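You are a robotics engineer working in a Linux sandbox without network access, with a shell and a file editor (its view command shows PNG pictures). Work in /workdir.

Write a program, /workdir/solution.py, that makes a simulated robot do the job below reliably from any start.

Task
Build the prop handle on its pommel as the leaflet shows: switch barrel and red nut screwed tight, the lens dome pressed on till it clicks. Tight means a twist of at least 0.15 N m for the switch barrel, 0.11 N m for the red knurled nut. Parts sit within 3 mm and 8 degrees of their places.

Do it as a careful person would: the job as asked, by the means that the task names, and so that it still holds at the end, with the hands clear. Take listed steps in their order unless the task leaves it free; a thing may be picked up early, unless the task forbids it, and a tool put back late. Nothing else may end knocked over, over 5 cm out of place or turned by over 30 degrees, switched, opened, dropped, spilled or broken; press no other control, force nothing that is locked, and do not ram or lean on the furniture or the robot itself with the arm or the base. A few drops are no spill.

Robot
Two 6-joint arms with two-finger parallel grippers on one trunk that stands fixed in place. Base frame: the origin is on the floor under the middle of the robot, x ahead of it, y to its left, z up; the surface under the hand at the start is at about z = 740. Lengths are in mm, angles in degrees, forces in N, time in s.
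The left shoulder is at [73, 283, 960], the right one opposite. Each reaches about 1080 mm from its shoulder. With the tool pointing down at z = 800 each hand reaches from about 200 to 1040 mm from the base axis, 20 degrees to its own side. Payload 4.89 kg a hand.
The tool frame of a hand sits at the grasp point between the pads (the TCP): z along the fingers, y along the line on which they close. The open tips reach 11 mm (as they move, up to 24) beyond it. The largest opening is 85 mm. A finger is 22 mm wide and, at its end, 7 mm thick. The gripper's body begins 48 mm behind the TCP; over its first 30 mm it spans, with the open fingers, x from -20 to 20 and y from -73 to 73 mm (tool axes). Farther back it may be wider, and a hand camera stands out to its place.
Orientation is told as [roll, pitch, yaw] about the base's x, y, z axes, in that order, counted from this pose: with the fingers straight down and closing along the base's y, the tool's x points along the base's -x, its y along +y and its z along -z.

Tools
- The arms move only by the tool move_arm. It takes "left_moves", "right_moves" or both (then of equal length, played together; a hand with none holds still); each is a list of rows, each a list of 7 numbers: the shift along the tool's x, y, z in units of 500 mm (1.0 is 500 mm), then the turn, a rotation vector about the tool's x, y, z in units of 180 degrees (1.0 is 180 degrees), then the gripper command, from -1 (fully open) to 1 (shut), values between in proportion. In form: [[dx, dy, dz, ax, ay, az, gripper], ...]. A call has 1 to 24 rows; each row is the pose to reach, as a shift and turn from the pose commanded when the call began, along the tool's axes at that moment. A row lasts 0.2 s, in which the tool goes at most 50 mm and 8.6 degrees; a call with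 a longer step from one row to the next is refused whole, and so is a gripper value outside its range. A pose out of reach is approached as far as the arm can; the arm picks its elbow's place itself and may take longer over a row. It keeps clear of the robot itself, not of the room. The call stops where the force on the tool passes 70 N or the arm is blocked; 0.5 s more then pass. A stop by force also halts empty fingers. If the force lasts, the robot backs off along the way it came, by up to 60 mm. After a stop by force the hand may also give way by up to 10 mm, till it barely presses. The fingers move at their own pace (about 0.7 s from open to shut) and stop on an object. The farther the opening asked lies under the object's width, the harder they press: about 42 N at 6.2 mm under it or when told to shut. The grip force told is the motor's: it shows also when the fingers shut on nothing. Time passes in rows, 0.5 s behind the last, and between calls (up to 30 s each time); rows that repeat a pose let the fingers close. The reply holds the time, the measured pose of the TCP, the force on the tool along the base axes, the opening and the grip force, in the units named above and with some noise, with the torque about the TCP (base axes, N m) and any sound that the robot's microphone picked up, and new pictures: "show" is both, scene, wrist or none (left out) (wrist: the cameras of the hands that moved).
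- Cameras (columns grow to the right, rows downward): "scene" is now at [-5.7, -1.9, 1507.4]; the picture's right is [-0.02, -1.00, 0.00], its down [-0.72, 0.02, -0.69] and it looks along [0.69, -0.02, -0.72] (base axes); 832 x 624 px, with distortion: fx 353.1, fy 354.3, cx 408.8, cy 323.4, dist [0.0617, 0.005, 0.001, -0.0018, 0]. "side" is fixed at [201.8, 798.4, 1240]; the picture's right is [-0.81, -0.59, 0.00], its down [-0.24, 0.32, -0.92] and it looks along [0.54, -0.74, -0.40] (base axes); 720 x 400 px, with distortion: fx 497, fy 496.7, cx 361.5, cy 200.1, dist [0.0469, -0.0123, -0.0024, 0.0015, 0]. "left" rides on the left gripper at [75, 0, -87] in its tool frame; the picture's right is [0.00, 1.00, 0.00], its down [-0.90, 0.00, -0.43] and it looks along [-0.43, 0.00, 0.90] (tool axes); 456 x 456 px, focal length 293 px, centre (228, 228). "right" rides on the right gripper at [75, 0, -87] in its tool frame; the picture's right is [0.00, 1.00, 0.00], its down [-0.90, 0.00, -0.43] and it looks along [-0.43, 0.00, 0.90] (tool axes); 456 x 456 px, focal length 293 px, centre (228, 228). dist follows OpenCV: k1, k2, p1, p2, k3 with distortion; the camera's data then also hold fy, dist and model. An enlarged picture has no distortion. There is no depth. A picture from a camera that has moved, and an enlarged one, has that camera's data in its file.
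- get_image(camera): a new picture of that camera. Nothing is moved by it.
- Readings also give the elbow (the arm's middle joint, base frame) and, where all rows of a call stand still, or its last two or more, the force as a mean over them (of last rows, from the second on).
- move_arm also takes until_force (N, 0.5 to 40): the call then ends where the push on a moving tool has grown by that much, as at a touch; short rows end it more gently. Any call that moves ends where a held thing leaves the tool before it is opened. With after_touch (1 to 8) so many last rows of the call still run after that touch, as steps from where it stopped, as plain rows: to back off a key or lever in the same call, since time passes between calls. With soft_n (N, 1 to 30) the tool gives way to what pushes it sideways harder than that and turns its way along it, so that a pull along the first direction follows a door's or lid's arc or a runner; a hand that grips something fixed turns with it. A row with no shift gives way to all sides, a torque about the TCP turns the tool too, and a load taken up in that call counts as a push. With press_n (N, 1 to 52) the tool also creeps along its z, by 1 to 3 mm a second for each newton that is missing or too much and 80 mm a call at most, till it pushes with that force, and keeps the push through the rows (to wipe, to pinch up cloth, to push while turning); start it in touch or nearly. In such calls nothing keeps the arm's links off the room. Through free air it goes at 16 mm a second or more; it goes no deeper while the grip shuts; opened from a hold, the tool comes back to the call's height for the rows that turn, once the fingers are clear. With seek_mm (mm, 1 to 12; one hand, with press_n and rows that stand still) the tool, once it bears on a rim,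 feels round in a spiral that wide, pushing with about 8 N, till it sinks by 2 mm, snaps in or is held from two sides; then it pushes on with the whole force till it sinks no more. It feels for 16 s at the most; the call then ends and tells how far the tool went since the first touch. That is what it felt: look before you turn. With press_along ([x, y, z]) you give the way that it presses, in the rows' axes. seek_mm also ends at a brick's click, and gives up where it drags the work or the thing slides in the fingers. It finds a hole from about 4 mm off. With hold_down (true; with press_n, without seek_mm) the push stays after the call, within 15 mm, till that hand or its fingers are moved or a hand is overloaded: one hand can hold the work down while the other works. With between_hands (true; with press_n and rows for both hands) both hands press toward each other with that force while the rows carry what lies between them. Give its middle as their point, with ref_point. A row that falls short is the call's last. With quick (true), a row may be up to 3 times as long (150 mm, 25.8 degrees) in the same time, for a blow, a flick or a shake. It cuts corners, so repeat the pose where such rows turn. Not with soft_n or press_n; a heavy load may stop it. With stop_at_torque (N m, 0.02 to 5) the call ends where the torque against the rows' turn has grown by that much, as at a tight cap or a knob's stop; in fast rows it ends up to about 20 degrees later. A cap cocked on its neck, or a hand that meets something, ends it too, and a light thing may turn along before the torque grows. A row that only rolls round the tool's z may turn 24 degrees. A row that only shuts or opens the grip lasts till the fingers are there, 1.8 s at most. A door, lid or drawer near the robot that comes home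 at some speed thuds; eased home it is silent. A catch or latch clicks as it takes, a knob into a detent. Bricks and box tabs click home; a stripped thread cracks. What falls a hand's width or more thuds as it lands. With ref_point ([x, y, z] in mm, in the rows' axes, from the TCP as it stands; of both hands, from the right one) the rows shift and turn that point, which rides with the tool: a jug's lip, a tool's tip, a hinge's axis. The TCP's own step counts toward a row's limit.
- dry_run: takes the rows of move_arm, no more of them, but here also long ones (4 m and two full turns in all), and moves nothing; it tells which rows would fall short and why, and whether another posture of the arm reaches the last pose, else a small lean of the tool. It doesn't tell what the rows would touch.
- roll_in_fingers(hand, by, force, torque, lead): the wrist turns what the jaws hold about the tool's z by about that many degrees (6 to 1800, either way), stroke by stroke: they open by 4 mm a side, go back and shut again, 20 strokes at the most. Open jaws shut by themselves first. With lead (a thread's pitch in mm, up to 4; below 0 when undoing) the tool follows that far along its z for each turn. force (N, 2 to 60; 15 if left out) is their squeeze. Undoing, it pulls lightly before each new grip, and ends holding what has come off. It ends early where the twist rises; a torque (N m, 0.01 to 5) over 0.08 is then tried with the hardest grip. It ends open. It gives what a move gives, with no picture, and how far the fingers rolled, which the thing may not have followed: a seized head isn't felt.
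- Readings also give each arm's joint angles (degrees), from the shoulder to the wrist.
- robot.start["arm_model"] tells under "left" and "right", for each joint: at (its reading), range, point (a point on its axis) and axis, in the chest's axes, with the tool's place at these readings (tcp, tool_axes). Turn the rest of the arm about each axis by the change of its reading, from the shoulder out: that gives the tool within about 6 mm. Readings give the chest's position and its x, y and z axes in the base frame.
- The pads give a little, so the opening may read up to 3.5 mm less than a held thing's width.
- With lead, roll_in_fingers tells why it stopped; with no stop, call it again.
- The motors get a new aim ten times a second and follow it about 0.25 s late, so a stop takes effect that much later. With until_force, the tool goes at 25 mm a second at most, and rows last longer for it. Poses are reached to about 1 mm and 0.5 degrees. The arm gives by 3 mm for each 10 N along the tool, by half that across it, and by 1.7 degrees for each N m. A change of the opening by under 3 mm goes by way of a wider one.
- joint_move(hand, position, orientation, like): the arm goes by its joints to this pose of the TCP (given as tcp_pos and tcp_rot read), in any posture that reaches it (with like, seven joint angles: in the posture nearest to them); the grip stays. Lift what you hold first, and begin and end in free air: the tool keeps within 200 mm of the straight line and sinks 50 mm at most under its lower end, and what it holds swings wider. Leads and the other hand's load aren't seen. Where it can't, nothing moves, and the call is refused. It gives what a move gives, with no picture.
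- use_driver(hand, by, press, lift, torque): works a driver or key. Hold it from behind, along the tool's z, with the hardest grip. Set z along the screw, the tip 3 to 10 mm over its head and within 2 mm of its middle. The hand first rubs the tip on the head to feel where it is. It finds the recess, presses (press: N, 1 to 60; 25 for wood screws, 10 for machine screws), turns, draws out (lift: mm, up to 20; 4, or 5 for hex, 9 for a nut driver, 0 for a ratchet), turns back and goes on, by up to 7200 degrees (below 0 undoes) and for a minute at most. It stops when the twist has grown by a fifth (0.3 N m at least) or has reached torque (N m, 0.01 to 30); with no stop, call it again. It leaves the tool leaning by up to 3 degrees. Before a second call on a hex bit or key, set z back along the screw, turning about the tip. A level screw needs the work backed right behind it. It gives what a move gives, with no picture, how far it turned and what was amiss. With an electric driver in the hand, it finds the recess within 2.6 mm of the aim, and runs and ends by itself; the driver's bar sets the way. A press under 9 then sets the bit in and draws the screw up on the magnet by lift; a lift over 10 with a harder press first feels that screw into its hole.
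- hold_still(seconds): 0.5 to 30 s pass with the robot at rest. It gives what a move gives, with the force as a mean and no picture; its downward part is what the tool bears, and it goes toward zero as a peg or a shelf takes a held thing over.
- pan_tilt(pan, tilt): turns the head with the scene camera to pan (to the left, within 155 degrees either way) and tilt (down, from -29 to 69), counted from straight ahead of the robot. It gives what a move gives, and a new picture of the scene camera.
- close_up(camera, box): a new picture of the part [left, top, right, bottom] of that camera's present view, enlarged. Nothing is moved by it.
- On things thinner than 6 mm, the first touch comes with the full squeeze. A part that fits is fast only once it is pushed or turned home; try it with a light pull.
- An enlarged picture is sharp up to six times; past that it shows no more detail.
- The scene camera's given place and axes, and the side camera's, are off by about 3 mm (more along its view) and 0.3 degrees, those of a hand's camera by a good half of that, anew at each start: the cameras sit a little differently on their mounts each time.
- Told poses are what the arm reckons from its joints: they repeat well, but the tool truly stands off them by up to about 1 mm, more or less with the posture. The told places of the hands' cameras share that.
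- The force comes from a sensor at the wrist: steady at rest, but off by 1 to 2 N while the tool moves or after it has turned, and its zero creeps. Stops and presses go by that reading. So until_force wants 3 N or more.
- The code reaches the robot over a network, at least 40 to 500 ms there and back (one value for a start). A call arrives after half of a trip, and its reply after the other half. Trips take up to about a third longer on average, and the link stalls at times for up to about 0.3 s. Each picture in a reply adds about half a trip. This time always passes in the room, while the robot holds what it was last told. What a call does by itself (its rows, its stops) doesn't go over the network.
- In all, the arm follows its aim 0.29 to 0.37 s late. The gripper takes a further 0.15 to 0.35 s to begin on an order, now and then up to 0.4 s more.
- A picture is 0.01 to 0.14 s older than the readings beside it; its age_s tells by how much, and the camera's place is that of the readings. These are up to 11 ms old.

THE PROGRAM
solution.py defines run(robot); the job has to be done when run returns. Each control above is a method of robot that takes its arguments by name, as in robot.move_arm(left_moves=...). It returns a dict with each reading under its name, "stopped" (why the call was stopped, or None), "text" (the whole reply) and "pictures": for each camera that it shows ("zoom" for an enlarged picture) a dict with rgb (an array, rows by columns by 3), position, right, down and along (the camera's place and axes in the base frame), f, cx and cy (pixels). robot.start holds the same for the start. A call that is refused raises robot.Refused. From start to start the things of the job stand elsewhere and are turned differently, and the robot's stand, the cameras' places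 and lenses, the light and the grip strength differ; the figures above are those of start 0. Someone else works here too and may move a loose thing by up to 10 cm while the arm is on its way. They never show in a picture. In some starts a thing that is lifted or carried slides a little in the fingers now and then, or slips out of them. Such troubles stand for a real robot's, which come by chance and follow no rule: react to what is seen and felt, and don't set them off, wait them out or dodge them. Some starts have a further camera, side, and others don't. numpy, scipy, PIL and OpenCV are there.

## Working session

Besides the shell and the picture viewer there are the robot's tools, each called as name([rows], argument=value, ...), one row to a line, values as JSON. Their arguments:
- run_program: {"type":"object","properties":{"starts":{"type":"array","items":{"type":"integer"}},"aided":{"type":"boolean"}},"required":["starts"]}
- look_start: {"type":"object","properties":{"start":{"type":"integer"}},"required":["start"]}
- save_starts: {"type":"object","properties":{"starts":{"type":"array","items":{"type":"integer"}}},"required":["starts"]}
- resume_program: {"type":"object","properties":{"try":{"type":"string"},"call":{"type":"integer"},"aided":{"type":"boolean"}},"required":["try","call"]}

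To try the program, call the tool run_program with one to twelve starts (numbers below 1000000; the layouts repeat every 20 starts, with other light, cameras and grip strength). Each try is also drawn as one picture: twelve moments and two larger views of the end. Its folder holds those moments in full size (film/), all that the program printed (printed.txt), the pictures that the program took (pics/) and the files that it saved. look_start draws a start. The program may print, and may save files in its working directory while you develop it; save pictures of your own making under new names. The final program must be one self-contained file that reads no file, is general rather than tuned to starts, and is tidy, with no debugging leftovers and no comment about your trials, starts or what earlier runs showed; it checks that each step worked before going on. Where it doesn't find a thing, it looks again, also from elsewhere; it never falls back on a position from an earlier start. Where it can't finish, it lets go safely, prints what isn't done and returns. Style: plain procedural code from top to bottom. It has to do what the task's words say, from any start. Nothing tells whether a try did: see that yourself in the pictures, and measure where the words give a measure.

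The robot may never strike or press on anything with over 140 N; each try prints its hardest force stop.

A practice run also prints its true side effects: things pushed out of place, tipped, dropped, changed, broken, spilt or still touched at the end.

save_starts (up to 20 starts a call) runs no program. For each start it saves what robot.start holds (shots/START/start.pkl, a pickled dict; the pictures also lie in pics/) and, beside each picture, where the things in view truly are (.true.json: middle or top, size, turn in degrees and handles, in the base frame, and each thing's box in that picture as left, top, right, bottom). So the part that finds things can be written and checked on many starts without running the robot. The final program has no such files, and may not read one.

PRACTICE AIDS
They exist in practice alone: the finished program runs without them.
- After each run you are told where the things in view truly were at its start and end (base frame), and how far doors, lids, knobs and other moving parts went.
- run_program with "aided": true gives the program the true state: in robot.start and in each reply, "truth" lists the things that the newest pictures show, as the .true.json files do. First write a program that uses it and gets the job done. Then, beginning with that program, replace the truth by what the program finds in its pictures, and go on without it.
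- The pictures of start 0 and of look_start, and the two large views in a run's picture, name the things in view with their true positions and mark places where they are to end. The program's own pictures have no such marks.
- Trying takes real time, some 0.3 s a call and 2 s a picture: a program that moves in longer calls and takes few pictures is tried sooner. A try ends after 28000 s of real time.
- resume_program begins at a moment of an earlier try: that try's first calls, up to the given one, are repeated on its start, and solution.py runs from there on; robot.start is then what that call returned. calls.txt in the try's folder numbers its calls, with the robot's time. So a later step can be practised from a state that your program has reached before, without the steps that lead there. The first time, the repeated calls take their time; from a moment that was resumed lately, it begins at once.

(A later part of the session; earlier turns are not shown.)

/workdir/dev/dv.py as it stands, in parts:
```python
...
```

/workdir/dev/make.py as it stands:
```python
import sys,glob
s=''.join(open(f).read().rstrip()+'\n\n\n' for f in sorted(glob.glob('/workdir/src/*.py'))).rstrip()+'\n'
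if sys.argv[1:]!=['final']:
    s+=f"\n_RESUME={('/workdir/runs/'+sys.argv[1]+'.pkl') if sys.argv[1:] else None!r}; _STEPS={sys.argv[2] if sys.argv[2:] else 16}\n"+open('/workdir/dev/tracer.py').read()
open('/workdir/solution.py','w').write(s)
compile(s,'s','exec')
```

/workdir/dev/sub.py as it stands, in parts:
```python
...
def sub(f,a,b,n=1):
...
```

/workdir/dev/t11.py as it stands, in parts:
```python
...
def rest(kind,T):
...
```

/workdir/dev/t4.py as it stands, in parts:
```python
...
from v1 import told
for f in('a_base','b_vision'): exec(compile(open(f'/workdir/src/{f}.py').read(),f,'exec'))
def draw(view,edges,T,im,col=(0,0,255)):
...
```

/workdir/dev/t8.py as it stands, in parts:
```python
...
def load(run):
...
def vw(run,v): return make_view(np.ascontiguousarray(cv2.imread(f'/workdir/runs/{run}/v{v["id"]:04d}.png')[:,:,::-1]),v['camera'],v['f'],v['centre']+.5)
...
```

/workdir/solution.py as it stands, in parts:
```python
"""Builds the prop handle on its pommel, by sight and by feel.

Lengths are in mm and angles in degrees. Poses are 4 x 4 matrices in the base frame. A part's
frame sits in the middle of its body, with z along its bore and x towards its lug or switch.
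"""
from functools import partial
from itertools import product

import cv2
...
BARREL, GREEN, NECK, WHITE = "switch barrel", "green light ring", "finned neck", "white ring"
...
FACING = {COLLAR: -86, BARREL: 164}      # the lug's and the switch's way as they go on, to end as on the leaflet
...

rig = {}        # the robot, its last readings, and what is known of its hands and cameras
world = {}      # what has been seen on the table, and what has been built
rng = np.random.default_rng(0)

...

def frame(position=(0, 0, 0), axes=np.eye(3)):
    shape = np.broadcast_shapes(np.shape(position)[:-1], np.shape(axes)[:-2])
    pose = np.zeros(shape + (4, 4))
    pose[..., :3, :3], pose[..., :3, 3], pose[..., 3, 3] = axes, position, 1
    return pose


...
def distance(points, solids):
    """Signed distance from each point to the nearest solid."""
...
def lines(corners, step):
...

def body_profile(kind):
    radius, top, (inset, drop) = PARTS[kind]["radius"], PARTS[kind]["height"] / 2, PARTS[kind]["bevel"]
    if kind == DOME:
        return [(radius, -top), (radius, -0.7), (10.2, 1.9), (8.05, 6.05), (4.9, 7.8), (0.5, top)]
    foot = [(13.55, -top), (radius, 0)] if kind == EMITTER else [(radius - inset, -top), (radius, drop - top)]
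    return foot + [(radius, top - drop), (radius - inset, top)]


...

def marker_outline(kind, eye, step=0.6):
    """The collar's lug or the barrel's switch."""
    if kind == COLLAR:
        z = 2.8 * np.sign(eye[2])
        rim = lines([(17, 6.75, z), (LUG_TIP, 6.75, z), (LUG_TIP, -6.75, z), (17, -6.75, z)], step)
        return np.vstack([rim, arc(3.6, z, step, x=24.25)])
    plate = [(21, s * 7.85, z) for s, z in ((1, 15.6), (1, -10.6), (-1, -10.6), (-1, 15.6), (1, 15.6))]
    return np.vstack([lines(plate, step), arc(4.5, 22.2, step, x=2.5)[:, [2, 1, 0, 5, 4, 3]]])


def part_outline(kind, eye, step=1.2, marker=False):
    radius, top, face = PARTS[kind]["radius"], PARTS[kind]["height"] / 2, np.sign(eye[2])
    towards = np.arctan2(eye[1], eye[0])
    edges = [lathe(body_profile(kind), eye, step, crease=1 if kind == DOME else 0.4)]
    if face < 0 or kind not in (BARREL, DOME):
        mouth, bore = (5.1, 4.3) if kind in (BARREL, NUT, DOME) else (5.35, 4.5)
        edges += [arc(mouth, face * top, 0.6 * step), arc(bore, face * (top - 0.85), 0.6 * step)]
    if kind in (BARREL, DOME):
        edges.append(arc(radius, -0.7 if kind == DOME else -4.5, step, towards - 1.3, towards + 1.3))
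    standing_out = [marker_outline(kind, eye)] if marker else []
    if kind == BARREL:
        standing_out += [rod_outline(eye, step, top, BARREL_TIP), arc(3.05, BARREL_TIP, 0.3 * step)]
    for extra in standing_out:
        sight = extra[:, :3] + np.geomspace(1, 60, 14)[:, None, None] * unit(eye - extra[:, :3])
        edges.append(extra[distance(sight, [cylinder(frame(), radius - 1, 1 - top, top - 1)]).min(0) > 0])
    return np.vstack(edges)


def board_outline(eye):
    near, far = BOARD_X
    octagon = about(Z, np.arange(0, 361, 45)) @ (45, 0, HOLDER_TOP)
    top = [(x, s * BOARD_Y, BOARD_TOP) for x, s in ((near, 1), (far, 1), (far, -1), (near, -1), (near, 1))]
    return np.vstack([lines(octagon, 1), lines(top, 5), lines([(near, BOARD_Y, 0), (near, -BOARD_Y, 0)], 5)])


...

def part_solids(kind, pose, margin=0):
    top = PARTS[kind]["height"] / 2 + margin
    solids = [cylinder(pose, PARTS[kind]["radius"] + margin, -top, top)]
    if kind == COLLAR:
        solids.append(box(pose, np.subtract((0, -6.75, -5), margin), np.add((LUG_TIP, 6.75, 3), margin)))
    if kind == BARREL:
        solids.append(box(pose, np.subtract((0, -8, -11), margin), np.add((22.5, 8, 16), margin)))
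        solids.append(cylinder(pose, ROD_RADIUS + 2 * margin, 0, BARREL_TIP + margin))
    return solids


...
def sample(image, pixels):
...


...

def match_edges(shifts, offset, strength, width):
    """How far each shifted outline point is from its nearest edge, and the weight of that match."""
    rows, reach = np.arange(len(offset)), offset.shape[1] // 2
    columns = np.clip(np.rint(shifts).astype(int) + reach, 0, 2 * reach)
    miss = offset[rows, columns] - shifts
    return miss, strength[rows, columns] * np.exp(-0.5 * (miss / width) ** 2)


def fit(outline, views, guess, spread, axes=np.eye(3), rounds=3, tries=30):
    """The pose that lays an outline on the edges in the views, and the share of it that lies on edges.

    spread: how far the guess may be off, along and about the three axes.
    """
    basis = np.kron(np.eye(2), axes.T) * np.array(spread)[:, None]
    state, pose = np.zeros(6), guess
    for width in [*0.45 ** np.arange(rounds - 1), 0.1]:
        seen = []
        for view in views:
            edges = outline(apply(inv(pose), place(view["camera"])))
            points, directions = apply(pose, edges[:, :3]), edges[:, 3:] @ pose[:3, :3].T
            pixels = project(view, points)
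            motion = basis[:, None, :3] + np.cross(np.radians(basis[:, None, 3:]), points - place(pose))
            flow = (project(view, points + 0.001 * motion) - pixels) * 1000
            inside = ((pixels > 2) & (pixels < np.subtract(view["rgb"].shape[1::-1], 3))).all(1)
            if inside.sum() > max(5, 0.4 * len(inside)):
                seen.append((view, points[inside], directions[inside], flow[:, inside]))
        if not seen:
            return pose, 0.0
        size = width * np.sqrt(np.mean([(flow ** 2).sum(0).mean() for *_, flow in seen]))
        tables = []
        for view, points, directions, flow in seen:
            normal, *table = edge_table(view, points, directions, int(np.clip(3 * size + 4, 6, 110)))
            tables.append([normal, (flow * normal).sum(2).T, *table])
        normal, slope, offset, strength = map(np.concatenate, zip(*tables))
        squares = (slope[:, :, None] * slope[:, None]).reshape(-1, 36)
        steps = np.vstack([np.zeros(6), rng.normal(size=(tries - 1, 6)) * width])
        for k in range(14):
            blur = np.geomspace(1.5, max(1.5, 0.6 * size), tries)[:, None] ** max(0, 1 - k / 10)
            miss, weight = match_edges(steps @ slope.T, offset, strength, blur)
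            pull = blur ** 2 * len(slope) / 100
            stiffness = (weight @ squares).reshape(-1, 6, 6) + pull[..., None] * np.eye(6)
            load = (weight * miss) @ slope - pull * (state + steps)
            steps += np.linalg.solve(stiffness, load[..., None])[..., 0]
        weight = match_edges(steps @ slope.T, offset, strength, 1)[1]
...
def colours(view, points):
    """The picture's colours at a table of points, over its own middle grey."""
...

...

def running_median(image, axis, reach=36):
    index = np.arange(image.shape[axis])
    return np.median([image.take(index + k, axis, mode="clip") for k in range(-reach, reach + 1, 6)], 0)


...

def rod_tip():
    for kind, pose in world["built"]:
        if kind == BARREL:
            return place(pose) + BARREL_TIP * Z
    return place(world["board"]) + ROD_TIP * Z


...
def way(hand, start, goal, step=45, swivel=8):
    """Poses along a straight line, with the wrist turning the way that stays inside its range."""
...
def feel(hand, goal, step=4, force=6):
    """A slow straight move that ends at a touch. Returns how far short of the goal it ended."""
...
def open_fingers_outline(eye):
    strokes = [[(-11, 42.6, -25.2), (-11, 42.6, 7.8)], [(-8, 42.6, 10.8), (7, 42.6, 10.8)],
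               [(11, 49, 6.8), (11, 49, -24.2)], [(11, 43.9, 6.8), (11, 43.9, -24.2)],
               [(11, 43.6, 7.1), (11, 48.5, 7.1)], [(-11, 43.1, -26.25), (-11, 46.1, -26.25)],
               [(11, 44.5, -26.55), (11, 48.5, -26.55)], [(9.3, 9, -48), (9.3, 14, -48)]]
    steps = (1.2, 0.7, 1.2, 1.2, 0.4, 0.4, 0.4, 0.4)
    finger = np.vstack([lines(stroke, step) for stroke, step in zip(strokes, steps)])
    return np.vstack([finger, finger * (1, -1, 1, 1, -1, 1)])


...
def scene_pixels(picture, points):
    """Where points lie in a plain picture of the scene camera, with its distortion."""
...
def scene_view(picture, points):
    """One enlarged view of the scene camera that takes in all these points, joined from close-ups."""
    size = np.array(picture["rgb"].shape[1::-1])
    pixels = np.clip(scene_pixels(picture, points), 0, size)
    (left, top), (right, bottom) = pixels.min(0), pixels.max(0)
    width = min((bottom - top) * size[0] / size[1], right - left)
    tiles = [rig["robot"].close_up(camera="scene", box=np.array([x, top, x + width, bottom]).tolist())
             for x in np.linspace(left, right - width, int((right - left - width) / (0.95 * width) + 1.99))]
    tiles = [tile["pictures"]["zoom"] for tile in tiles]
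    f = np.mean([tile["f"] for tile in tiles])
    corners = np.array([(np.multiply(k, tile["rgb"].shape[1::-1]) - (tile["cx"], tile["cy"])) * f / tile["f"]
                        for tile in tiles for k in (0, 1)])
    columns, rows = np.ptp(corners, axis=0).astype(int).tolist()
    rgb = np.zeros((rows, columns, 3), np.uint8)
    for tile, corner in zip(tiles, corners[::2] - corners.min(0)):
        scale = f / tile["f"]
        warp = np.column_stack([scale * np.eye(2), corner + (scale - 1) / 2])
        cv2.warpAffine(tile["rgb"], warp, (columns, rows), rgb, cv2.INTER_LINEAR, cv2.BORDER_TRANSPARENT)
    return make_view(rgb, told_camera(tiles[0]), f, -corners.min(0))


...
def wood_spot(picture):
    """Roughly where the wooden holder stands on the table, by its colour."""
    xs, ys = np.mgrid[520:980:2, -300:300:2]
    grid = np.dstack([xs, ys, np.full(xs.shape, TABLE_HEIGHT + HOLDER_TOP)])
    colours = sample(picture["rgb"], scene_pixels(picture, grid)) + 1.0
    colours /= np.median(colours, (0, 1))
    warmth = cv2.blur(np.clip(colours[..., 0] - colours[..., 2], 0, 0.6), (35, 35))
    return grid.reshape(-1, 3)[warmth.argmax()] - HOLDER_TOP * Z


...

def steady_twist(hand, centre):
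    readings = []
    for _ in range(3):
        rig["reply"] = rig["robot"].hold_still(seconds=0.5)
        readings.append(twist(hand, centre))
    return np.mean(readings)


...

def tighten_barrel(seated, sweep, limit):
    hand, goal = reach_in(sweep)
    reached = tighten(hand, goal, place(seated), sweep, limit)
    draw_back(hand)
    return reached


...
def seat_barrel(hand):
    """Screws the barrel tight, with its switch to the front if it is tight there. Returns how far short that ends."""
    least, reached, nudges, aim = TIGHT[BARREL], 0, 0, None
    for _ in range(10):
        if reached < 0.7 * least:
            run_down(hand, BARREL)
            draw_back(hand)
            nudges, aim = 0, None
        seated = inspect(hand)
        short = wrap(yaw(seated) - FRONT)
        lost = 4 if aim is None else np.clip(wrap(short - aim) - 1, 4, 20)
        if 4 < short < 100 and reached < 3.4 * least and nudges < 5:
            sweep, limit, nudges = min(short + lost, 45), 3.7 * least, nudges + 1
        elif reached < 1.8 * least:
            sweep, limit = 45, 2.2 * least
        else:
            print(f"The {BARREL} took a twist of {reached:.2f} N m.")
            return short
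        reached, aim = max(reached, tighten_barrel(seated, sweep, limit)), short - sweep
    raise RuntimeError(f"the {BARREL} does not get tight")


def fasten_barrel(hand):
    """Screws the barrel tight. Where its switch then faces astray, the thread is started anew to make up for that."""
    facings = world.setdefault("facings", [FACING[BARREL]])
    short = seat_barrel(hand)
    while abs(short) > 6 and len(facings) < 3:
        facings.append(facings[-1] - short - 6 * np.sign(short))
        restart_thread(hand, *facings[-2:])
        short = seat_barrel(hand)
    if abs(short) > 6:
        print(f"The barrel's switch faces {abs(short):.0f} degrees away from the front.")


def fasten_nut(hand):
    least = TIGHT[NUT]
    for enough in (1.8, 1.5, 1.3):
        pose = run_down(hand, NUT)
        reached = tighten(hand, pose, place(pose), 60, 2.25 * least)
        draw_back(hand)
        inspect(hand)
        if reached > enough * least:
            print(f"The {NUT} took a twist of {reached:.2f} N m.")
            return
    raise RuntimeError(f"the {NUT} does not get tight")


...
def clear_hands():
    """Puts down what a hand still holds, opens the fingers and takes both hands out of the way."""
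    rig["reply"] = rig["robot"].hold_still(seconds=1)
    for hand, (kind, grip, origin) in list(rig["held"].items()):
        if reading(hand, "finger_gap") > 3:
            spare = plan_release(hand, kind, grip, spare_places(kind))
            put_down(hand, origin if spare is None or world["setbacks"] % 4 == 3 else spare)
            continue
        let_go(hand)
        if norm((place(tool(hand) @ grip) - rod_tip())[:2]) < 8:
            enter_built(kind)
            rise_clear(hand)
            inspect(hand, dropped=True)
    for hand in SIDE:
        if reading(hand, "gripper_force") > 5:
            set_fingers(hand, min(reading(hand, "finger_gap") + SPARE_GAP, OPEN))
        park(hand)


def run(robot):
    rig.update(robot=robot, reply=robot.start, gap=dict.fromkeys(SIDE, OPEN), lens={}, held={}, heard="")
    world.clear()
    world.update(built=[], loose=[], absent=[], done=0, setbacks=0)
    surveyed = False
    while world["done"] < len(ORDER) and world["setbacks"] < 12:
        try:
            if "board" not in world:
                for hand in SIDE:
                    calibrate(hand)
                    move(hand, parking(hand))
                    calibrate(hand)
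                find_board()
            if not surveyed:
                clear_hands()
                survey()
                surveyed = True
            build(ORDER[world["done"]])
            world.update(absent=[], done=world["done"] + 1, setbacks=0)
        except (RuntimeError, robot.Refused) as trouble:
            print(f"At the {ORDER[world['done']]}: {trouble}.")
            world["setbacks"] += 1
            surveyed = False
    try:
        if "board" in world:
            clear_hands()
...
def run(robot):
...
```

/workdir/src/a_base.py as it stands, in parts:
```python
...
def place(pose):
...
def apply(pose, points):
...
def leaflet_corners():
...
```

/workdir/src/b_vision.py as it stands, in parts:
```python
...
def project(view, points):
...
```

View /tmp/m.png

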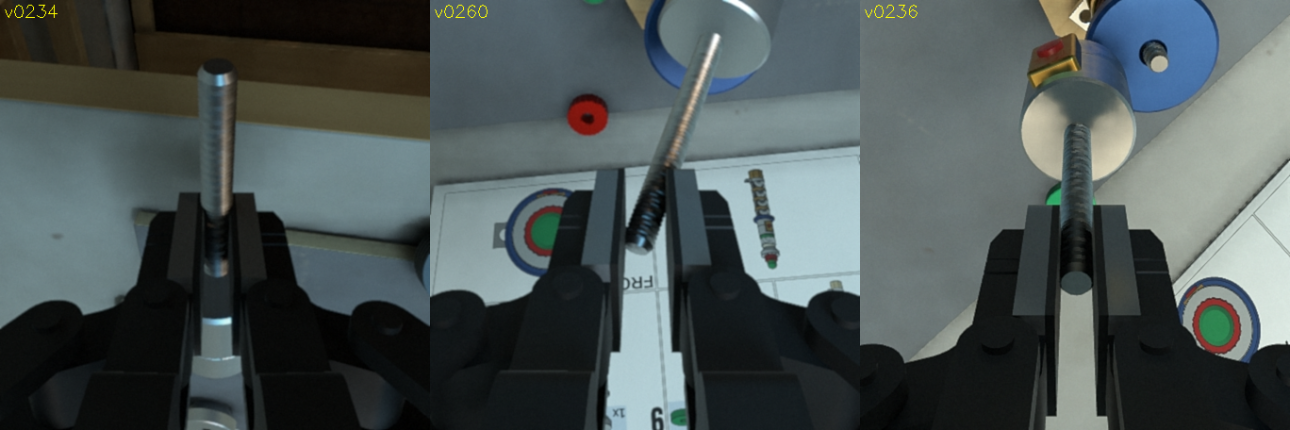

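```bash
cd /workdir && python dev/make.py final && python - <<'EOF'
import ast,re,collections
s=open('solution.py').read(); t=ast.parse(s)
loads=collections.Counter(n.id for n in ast.walk(t) if isinstance(n,ast.Name) and isinstance(n.ctx,ast.Load))
top=[]
for n in t.body:
    if isinstance(n,ast.FunctionDef): top.append(n.name)
    elif isinstance(n,ast.Assign): top+=[x.id for y in n.targets for x in ast.walk(y) if isinstance(x,ast.Name)]
    elif isinstance(n,(ast.Import,ast.ImportFrom)): top+=[a.asname or a.name for a in n.names]
print('unused top',[n for n in top if not loads[n]], 'dups',[n for n,c in collections.Counter(top).items() if c>1])
import builtins
for f in t.body:
    if isinstance(f,ast.FunctionDef):
        L={n.id for n in ast.walk(f) if isinstance(n,ast.Name) and isinstance(n.ctx,ast.Load)}
        S={n.id for n in ast.walk(f) if isinstance(n,ast.Name) and isinstance(n.ctx,ast.Store)}|{a.arg for a in ast.walk(f) if isinstance(a,ast.arg)}
        u=S-L-{'_'}; m=L-S-set(top)-set(dir(builtins)); sh=S&set(top)
        if u or m or sh: print(f.name,'unused',u or '','missing',m or '','shadows',sh or '')
print('no doc',[f.name for f in t.body if isinstance(f,ast.FunctionDef) and not ast.get_docstring(f) and f.end_lineno-f.lineno>3])
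print([ (i+1,len(l)) for i,l in enumerate(s.split('\n')) if len(l)>120], len(s.split('\n')))
# default args never overridden
calls=collections.defaultdict(list)
for n in ast.walk(t):
    if isinstance(n,ast.Call) and isinstance(n.func,ast.Name): calls[n.func.id].append(n)
for f in t.body:
    if isinstance(f,ast.FunctionDef):
        A=f.args.args
        for i in range(len(A)-len(f.args.defaults),len(A)):
            if not any(len(c.args)>i or any(k.arg==A[i].arg for k in c.keywords) for c in calls[f.name]): print('default only',f.name,A[i].arg)
EOF
```

```text
unused top ['run'] dups []
part_outline unused  missing  shadows {'sight'}
board_outline unused {'eye'} missing  shadows 
match_edges unused  missing  shadows {'width'}
fit unused  missing  shadows {'width'}
open_fingers_outline unused {'eye'} missing  shadows {'stroke'}
scene_view unused  missing  shadows {'width'}
wood_spot unused  missing  shadows {'colours'}
survey unused {'eye'} missing  shadows 
run unused  missing {'trouble'} shadows 
no doc ['frame', 'arc', 'lines', 'body_profile', 'part_outline', 'board_outline', 'part_solids', 'rod_tip', 'open_fingers_outline', 'steady_twist', 'tighten_barrel', 'fasten_nut', 'run']
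[] 1641
default only marker_outline step
default only part_outline marker
default only running_median reach
```

```bash
cd /workdir/dev && rm -rf /tmp/src_028 && cp -r ../src /tmp/src_028 && cat > /tmp/ed.py <<'EOF'
from sub import *
def doc(f,head,text): sub(f,head+'\n',head+'\n    """'+text+'"""\n')
sub('a_base','''"""Builds the prop handle on its pommel, by sight and by feel.

''','''"""Builds the prop handle on its pommel, by sight and by feel.

The head finds the board and the loose parts. A hand measures each part from close by, takes it,
feels it onto the rod and looks that it sits there. The barrel and the nut are turned until the
wrist feels their twist, and the dome is pressed until it clicks. After any trouble the hands are
cleared, the table is looked over anew and the step is tried again.

''')
sub('a_base','''rig = {}        # the robot, its last readings, and what is known of its hands and cameras
world = {}      # what has been seen on the table, and what has been built
''','''# The robot, its last reply and the sounds heard; for each hand its opening (gap), its camera (lens) and what it
# has in its fingers (held: the part's kind, its pose in the tool frame, and the tool pose at which it was taken).
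rig = {}
# The board's and the leaflet's poses, the parts on the rod (built), the sightings of the others (loose) and those
# that did not hold up (absent), the ways the barrel's thread was started (facings), the steps done and the setbacks.
world = {}
''')
sub('a_base','''        sight = extra[:, :3] + np.geomspace''','''        rays = extra[:, :3] + np.geomspace''')
sub('a_base','distance(sight, [cyl','distance(rays, [cyl')
sub('a_base','''def marker_outline(kind, eye, step=0.6):
    """The collar's lug or the barrel's switch."""
''','''def marker_outline(kind, eye):
    """The collar's lug or the barrel's switch."""
    step = 0.6
''')
doc('a_base','def frame(position=(0, 0, 0), axes=np.eye(3)):','A pose, or an array of poses where the position or the axes are arrays.')
doc('a_base','def body_profile(kind):',"The (radius, height) corners of a part's round body, going upward.")
doc('a_base','def part_outline(kind, eye, step=1.2, marker=False):',"A part's body and bore, and what stands out from the body where that does not hide it.")
doc('a_base','def board_outline(eye):',"The board and the top of the pommel's holder.")
doc('a_base','def part_solids(kind, pose, margin=0):',"The solids that a part fills, grown by a margin.")
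sub('b_vision','def match_edges(shifts, offset, strength, width):','def match_edges(shifts, offset, strength, blur):')
sub('b_vision','(miss / width)','(miss / blur)')
sub('b_vision','for width in [*0.45','for scope in [*0.45')
sub('b_vision','size = width * np.sqrt','size = scope * np.sqrt')
sub('b_vision','6)) * width])','6)) * scope])')
sub('b_vision','def running_median(image, axis, reach=36):','def running_median(image, axis):')
sub('b_vision','range(-reach, reach + 1, 6)], 0)','range(-36, 37, 6)], 0)')
doc('b_vision','def rod_tip():',"The tip that the next part goes on: that of the pommel's rod, and later that of the barrel's.")
sub('d_look','''    strokes = [[(-11, 42.6, -25.2), (-11, 42.6, 7.8)], [(-8, 42.6, 10.8), (7, 42.6, 10.8)],
               [(11, 49, 6.8), (11, 49, -24.2)], [(11, 43.9, 6.8), (11, 43.9, -24.2)],
               [(11, 43.6, 7.1), (11, 48.5, 7.1)], [(-11, 43.1, -26.25), (-11, 46.1, -26.25)],
               [(11, 44.5, -26.55), (11, 48.5, -26.55)], [(9.3, 9, -48), (9.3, 14, -48)]]''','') if False else None
sub('c_motion','''    strokes = [[(-11, 42.6, -25.2), (-11, 42.6, 7.8)], [(-8, 42.6, 10.8), (7, 42.6, 10.8)],
               [(11, 49, 6.8), (11, 49, -24.2)], [(11, 43.9, 6.8), (11, 43.9, -24.2)],
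               [(11, 43.6, 7.1), (11, 48.5, 7.1)], [(-11, 43.1, -26.25), (-11, 46.1, -26.25)],
               [(11, 44.5, -26.55), (11, 48.5, -26.55)], [(9.3, 9, -48), (9.3, 14, -48)]]''','''    """The edges of the wide open fingers that show in the hand's camera, in the tool frame."""
    edges = [[(-11, 42.6, -25.2), (-11, 42.6, 7.8)], [(-8, 42.6, 10.8), (7, 42.6, 10.8)],
             [(11, 49, 6.8), (11, 49, -24.2)], [(11, 43.9, 6.8), (11, 43.9, -24.2)],
             [(11, 43.6, 7.1), (11, 48.5, 7.1)], [(-11, 43.1, -26.25), (-11, 46.1, -26.25)],
             [(11, 44.5, -26.55), (11, 48.5, -26.55)], [(9.3, 9, -48), (9.3, 14, -48)]]''')
sub('c_motion','lines(stroke, step) for stroke, step in zip(strokes, steps)','lines(edge, step) for edge, step in zip(edges, steps)')
sub('c_motion','''    width = min((bottom - top) * size[0] / size[1], right - left)
    tiles = [rig["robot"].close_up(camera="scene", box=np.array([x, top, x + width, bottom]).tolist())
             for x in np.linspace(left, right - width, int((right - left - width) / (0.95 * width) + 1.99))]''','''    span = min((bottom - top) * size[0] / size[1], right - left)
    tiles = [rig["robot"].close_up(camera="scene", box=np.array([x, top, x + span, bottom]).tolist())
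             for x in np.linspace(left, right - span, int((right - left - span) / (0.95 * span) + 1.99))]''')
sub('d_look','''    colours = sample(picture["rgb"], scene_pixels(picture, grid)) + 1.0
    colours /= np.median(colours, (0, 1))
    warmth = cv2.blur(np.clip(colours[..., 0] - colours[..., 2], 0, 0.6), (35, 35))''','''    colour = sample(picture["rgb"], scene_pixels(picture, grid)) + 1.0
    colour /= np.median(colour, (0, 1))
    warmth = cv2.blur(np.clip(colour[..., 0] - colour[..., 2], 0, 0.6), (35, 35))''')
doc('f_fasten','def steady_twist(hand, centre):','The same torque, as a mean with the arm at rest.')
doc('f_fasten','def tighten_barrel(seated, sweep, limit):','Tightens the barrel by its body, from the side. Returns the twist reached.')
doc('f_fasten','def fasten_nut(hand):','Screws the nut down until the twist felt is well over what counts as tight.')
sub('f_fasten','''    facings = world.setdefault("facings", [FACING[BARREL]])
    short = seat_barrel(hand)
''','''    facings, short = world["facings"], seat_barrel(hand)
''')
sub('f_fasten','''            print(f"The {BARREL} took a twist of {reached:.2f} N m.")
            return short''','''            print(f"The {BARREL} took a twist of {reached:.2f} N m, its switch {abs(short):.0f} degrees off the front.")
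            return short''')
sub('f_fasten','''        print(f"The barrel's switch faces {abs(short):.0f} degrees away from the front.")''','''        print("Not done: the barrel's switch does not face the front.")''')
sub('g_run','absent=[], done=0, setbacks=0)','absent=[], facings=[FACING[BARREL]], done=0, setbacks=0)')
doc('g_run','def run(robot):',"Builds the handle in the leaflet's order. A step is given up after twelve setbacks.")
sub('g_run','except (RuntimeError, robot.Refused) as trouble:','except Exception as trouble:',2)
sub('g_run','''    """Puts down what a hand still holds, opens the fingers and takes both hands out of the way."""
''','''    """Puts down what a hand still holds, opens the fingers and takes both hands out of the way.

    The part goes on a free place or, where that keeps failing, back to where it was taken.
    One that has slipped out just over the rod may have gone on, which is looked at.
    """
''')
EOF
PYTHONPATH=. python /tmp/ed.py && cd .. && python dev/make.py final && awk 'length>120{print FNR": "length}' solution.py; sed -n 1,72p solution.py; grep -n -i -E "trial|start [0-9]|earlier|debug|truth|pickle|open\(" solution.py
```

```text
"""Builds the prop handle on its pommel, by sight and by feel.

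The head finds the board and the loose parts. A hand measures each part from close by, takes it,
feels it onto the rod and looks that it sits there. The barrel and the nut are turned until the
wrist feels their twist, and the dome is pressed until it clicks. After any trouble the hands are
cleared, the table is looked over anew and the step is tried again.

Lengths are in mm and angles in degrees. Poses are 4 x 4 matrices in the base frame. A part's
frame sits in the middle of its body, with z along its bore and x towards its lug or switch.
"""
from functools import partial
from itertools import product

import cv2
import numpy as np
from numpy.lib.stride_tricks import sliding_window_view
from numpy.linalg import det, inv, norm
from scipy.ndimage import gaussian_filter1d
from scipy.sparse.csgraph import dijkstra
from scipy.spatial.transform import Rotation

COLLAR, LEATHER, BRASS, GUARD = "belt collar", "leather grip ring", "brass spacer", "blue guard"
BARREL, GREEN, NECK, WHITE = "switch barrel", "green light ring", "finned neck", "white ring"
EMITTER, NUT, DOME = "flared emitter", "red knurled nut", "lens dome"
ORDER = [COLLAR, LEATHER, BRASS, LEATHER, BRASS, LEATHER, BRASS, LEATHER, GUARD,
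         BARREL, GREEN, NECK, WHITE, EMITTER, NUT, DOME]

# band: the heights between which the fingers hold the part; tint: its colour over its brightness.
PARTS = {
    COLLAR: dict(radius=17.75, height=10, bevel=(0.55, 0.8), band=(-5, 5), tint=(1, 1, 1)),
    LEATHER: dict(radius=16.5, height=18, bevel=(0.8, 1.2), band=(-7, 9), tint=(1.45, 0.85, 0.7)),
    BRASS: dict(radius=17.5, height=8, bevel=(0.55, 0.8), band=(-4, 4), tint=(1.5, 1.07, 0.43)),
    GUARD: dict(radius=25, height=8, bevel=(1.5, 1.6), band=(-4, 3.5), tint=(0.4, 0.8, 1.8)),
    BARREL: dict(radius=17.75, height=40, bevel=(0.95, 0.95), band=(24, 91), tint=(1, 1, 1)),
    GREEN: dict(radius=17, height=9, bevel=(0.55, 0.8), band=(-4.5, 4.5), tint=(0.35, 1.7, 0.95)),
    NECK: dict(radius=17, height=14, bevel=(0.1, 0.1), band=(-7, 7), tint=(1, 1, 1)),
    WHITE: dict(radius=14.5, height=8, bevel=(0.6, 0.7), band=(-4, 4), tint=(1, 1, 1)),
    EMITTER: dict(radius=21, height=18, bevel=(0.55, 1), band=(-1.5, 9), tint=(1, 1, 1)),
    NUT: dict(radius=14.25, height=12, bevel=(0.45, 0.9), band=(-6, 6), tint=(2.4, 0.3, 0.3)),
    DOME: dict(radius=10.5, height=17, bevel=(0, 0), band=(-8.5, -1), tint=(0.35, 1.7, 0.95)),
}
ONE_WAY_UP = BARREL, EMITTER, DOME
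FACING = {COLLAR: -86, BARREL: 164}      # the lug's and the switch's way as they go on, to end as on the leaflet
FRONT = 181                              # the switch's way once the barrel is tight
LEAD_IN = {BARREL: 6, NUT: 15, DOME: 8}  # how far these slide over the rod's tip before they bear on it
STROKES = {BARREL: 5, NUT: 9}            # strokes of the wrist that take these down their whole thread
TIGHT = {BARREL: 0.15, NUT: 0.11}        # N m, the least twist that counts as tight
PITCH = 1.25
THREAD_TURN = 4 * 360                    # the barrel's turn from the start of its thread to its seat
ROD_RADIUS = 3.95
LUG_TIP = 30.5                           # how far the collar's lug reaches from its middle
BARREL_TIP = 91                          # the tip of the barrel's own rod, in the barrel's frame

TABLE_HEIGHT = 740

# Heights over the table, and the board's outline round the holder.
BOARD_TOP, HOLDER_TOP, POMMEL_TOP, ROD_TIP = 11, 29.4, 35, 159.2
BOARD_X, BOARD_Y = (-180, 98), 360
TABLE_X, TABLE_Y = (-238, 500), 627
LEAFLET_WIDTH, LEAFLET_HEIGHT, LEAFLET_LEAN = 422, 302, 26.8

X, Y, Z = np.eye(3)
DOWN = np.diag([-1.0, 1.0, -1.0])
SIDE = {"left": 1, "right": -1}
OPEN, SHUT = 85, 0

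# The robot, its last reply and the sounds heard; for each hand its opening (gap), its camera (lens) and what it
# has in its fingers (held: the part's kind, its pose in the tool frame, and the tool pose at which it was taken).
rig = {}
# The board's and the leaflet's poses, the parts on the rod (built), the sightings of the others (loose) and those
# that did not hold up (absent), the ways the barrel's thread was started (facings), the steps done and the setbacks.
world = {}
```

```bash
cd /workdir/dev && cat > t26.py <<'EOF'
from t8 import *
import glob
ims=[]
for f in sorted(glob.glob('/workdir/runs/02[78]_start*')):
    run=f.split('/')[-1]; D=load(run); V=[d for d in D if d[0]=='view']; W=V[-1][3]
    v=[d for d in V if place(d[2]['camera'])[2]>1400][1]; view=vw(run,v[2])
    P=project(view,apply(W['leaflet'],leaflet_corners())).astype(np.float32)
    im=cv2.warpPerspective(view['rgb'][:,:,::-1],cv2.getPerspectiveTransform(P,np.float32([[300,0],[300,215],[0,215],[0,0]])),(300,215))
    cv2.putText(im,run[9:],(2,14),0,.5,(0,0,255),1); ims.append(im)
cv2.imwrite('/tmp/m.png',np.vstack([np.hstack(ims[i:i+6]) for i in range(0,24,6)]))
EOF
python t26.py; ls /workdir/shots | head -30 | tr '\n' ' '
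```

```text
0 1 10 11 12 13 14 15 16 17 18 19 2 3 4 5 6 7 8 9 
```

View /tmp/m.png

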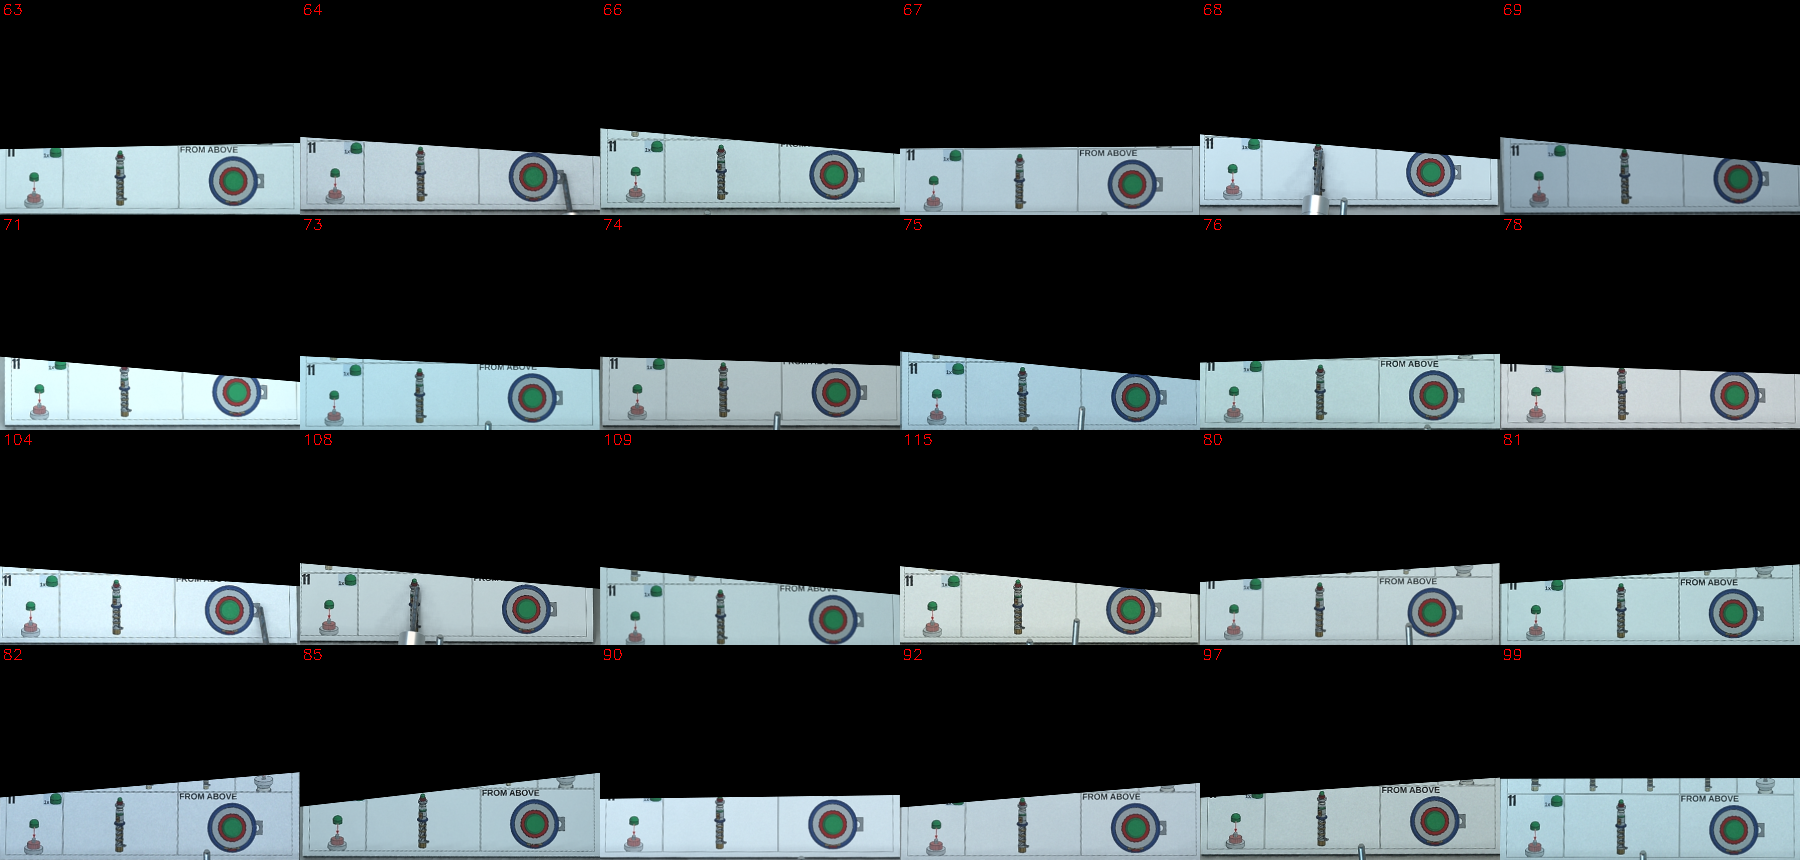

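```bash
cd /workdir && python dev/make.py final && md5sum solution.py
```

```text
f1e6c2072e27263709e5613d2cb824c6  solution.py
```

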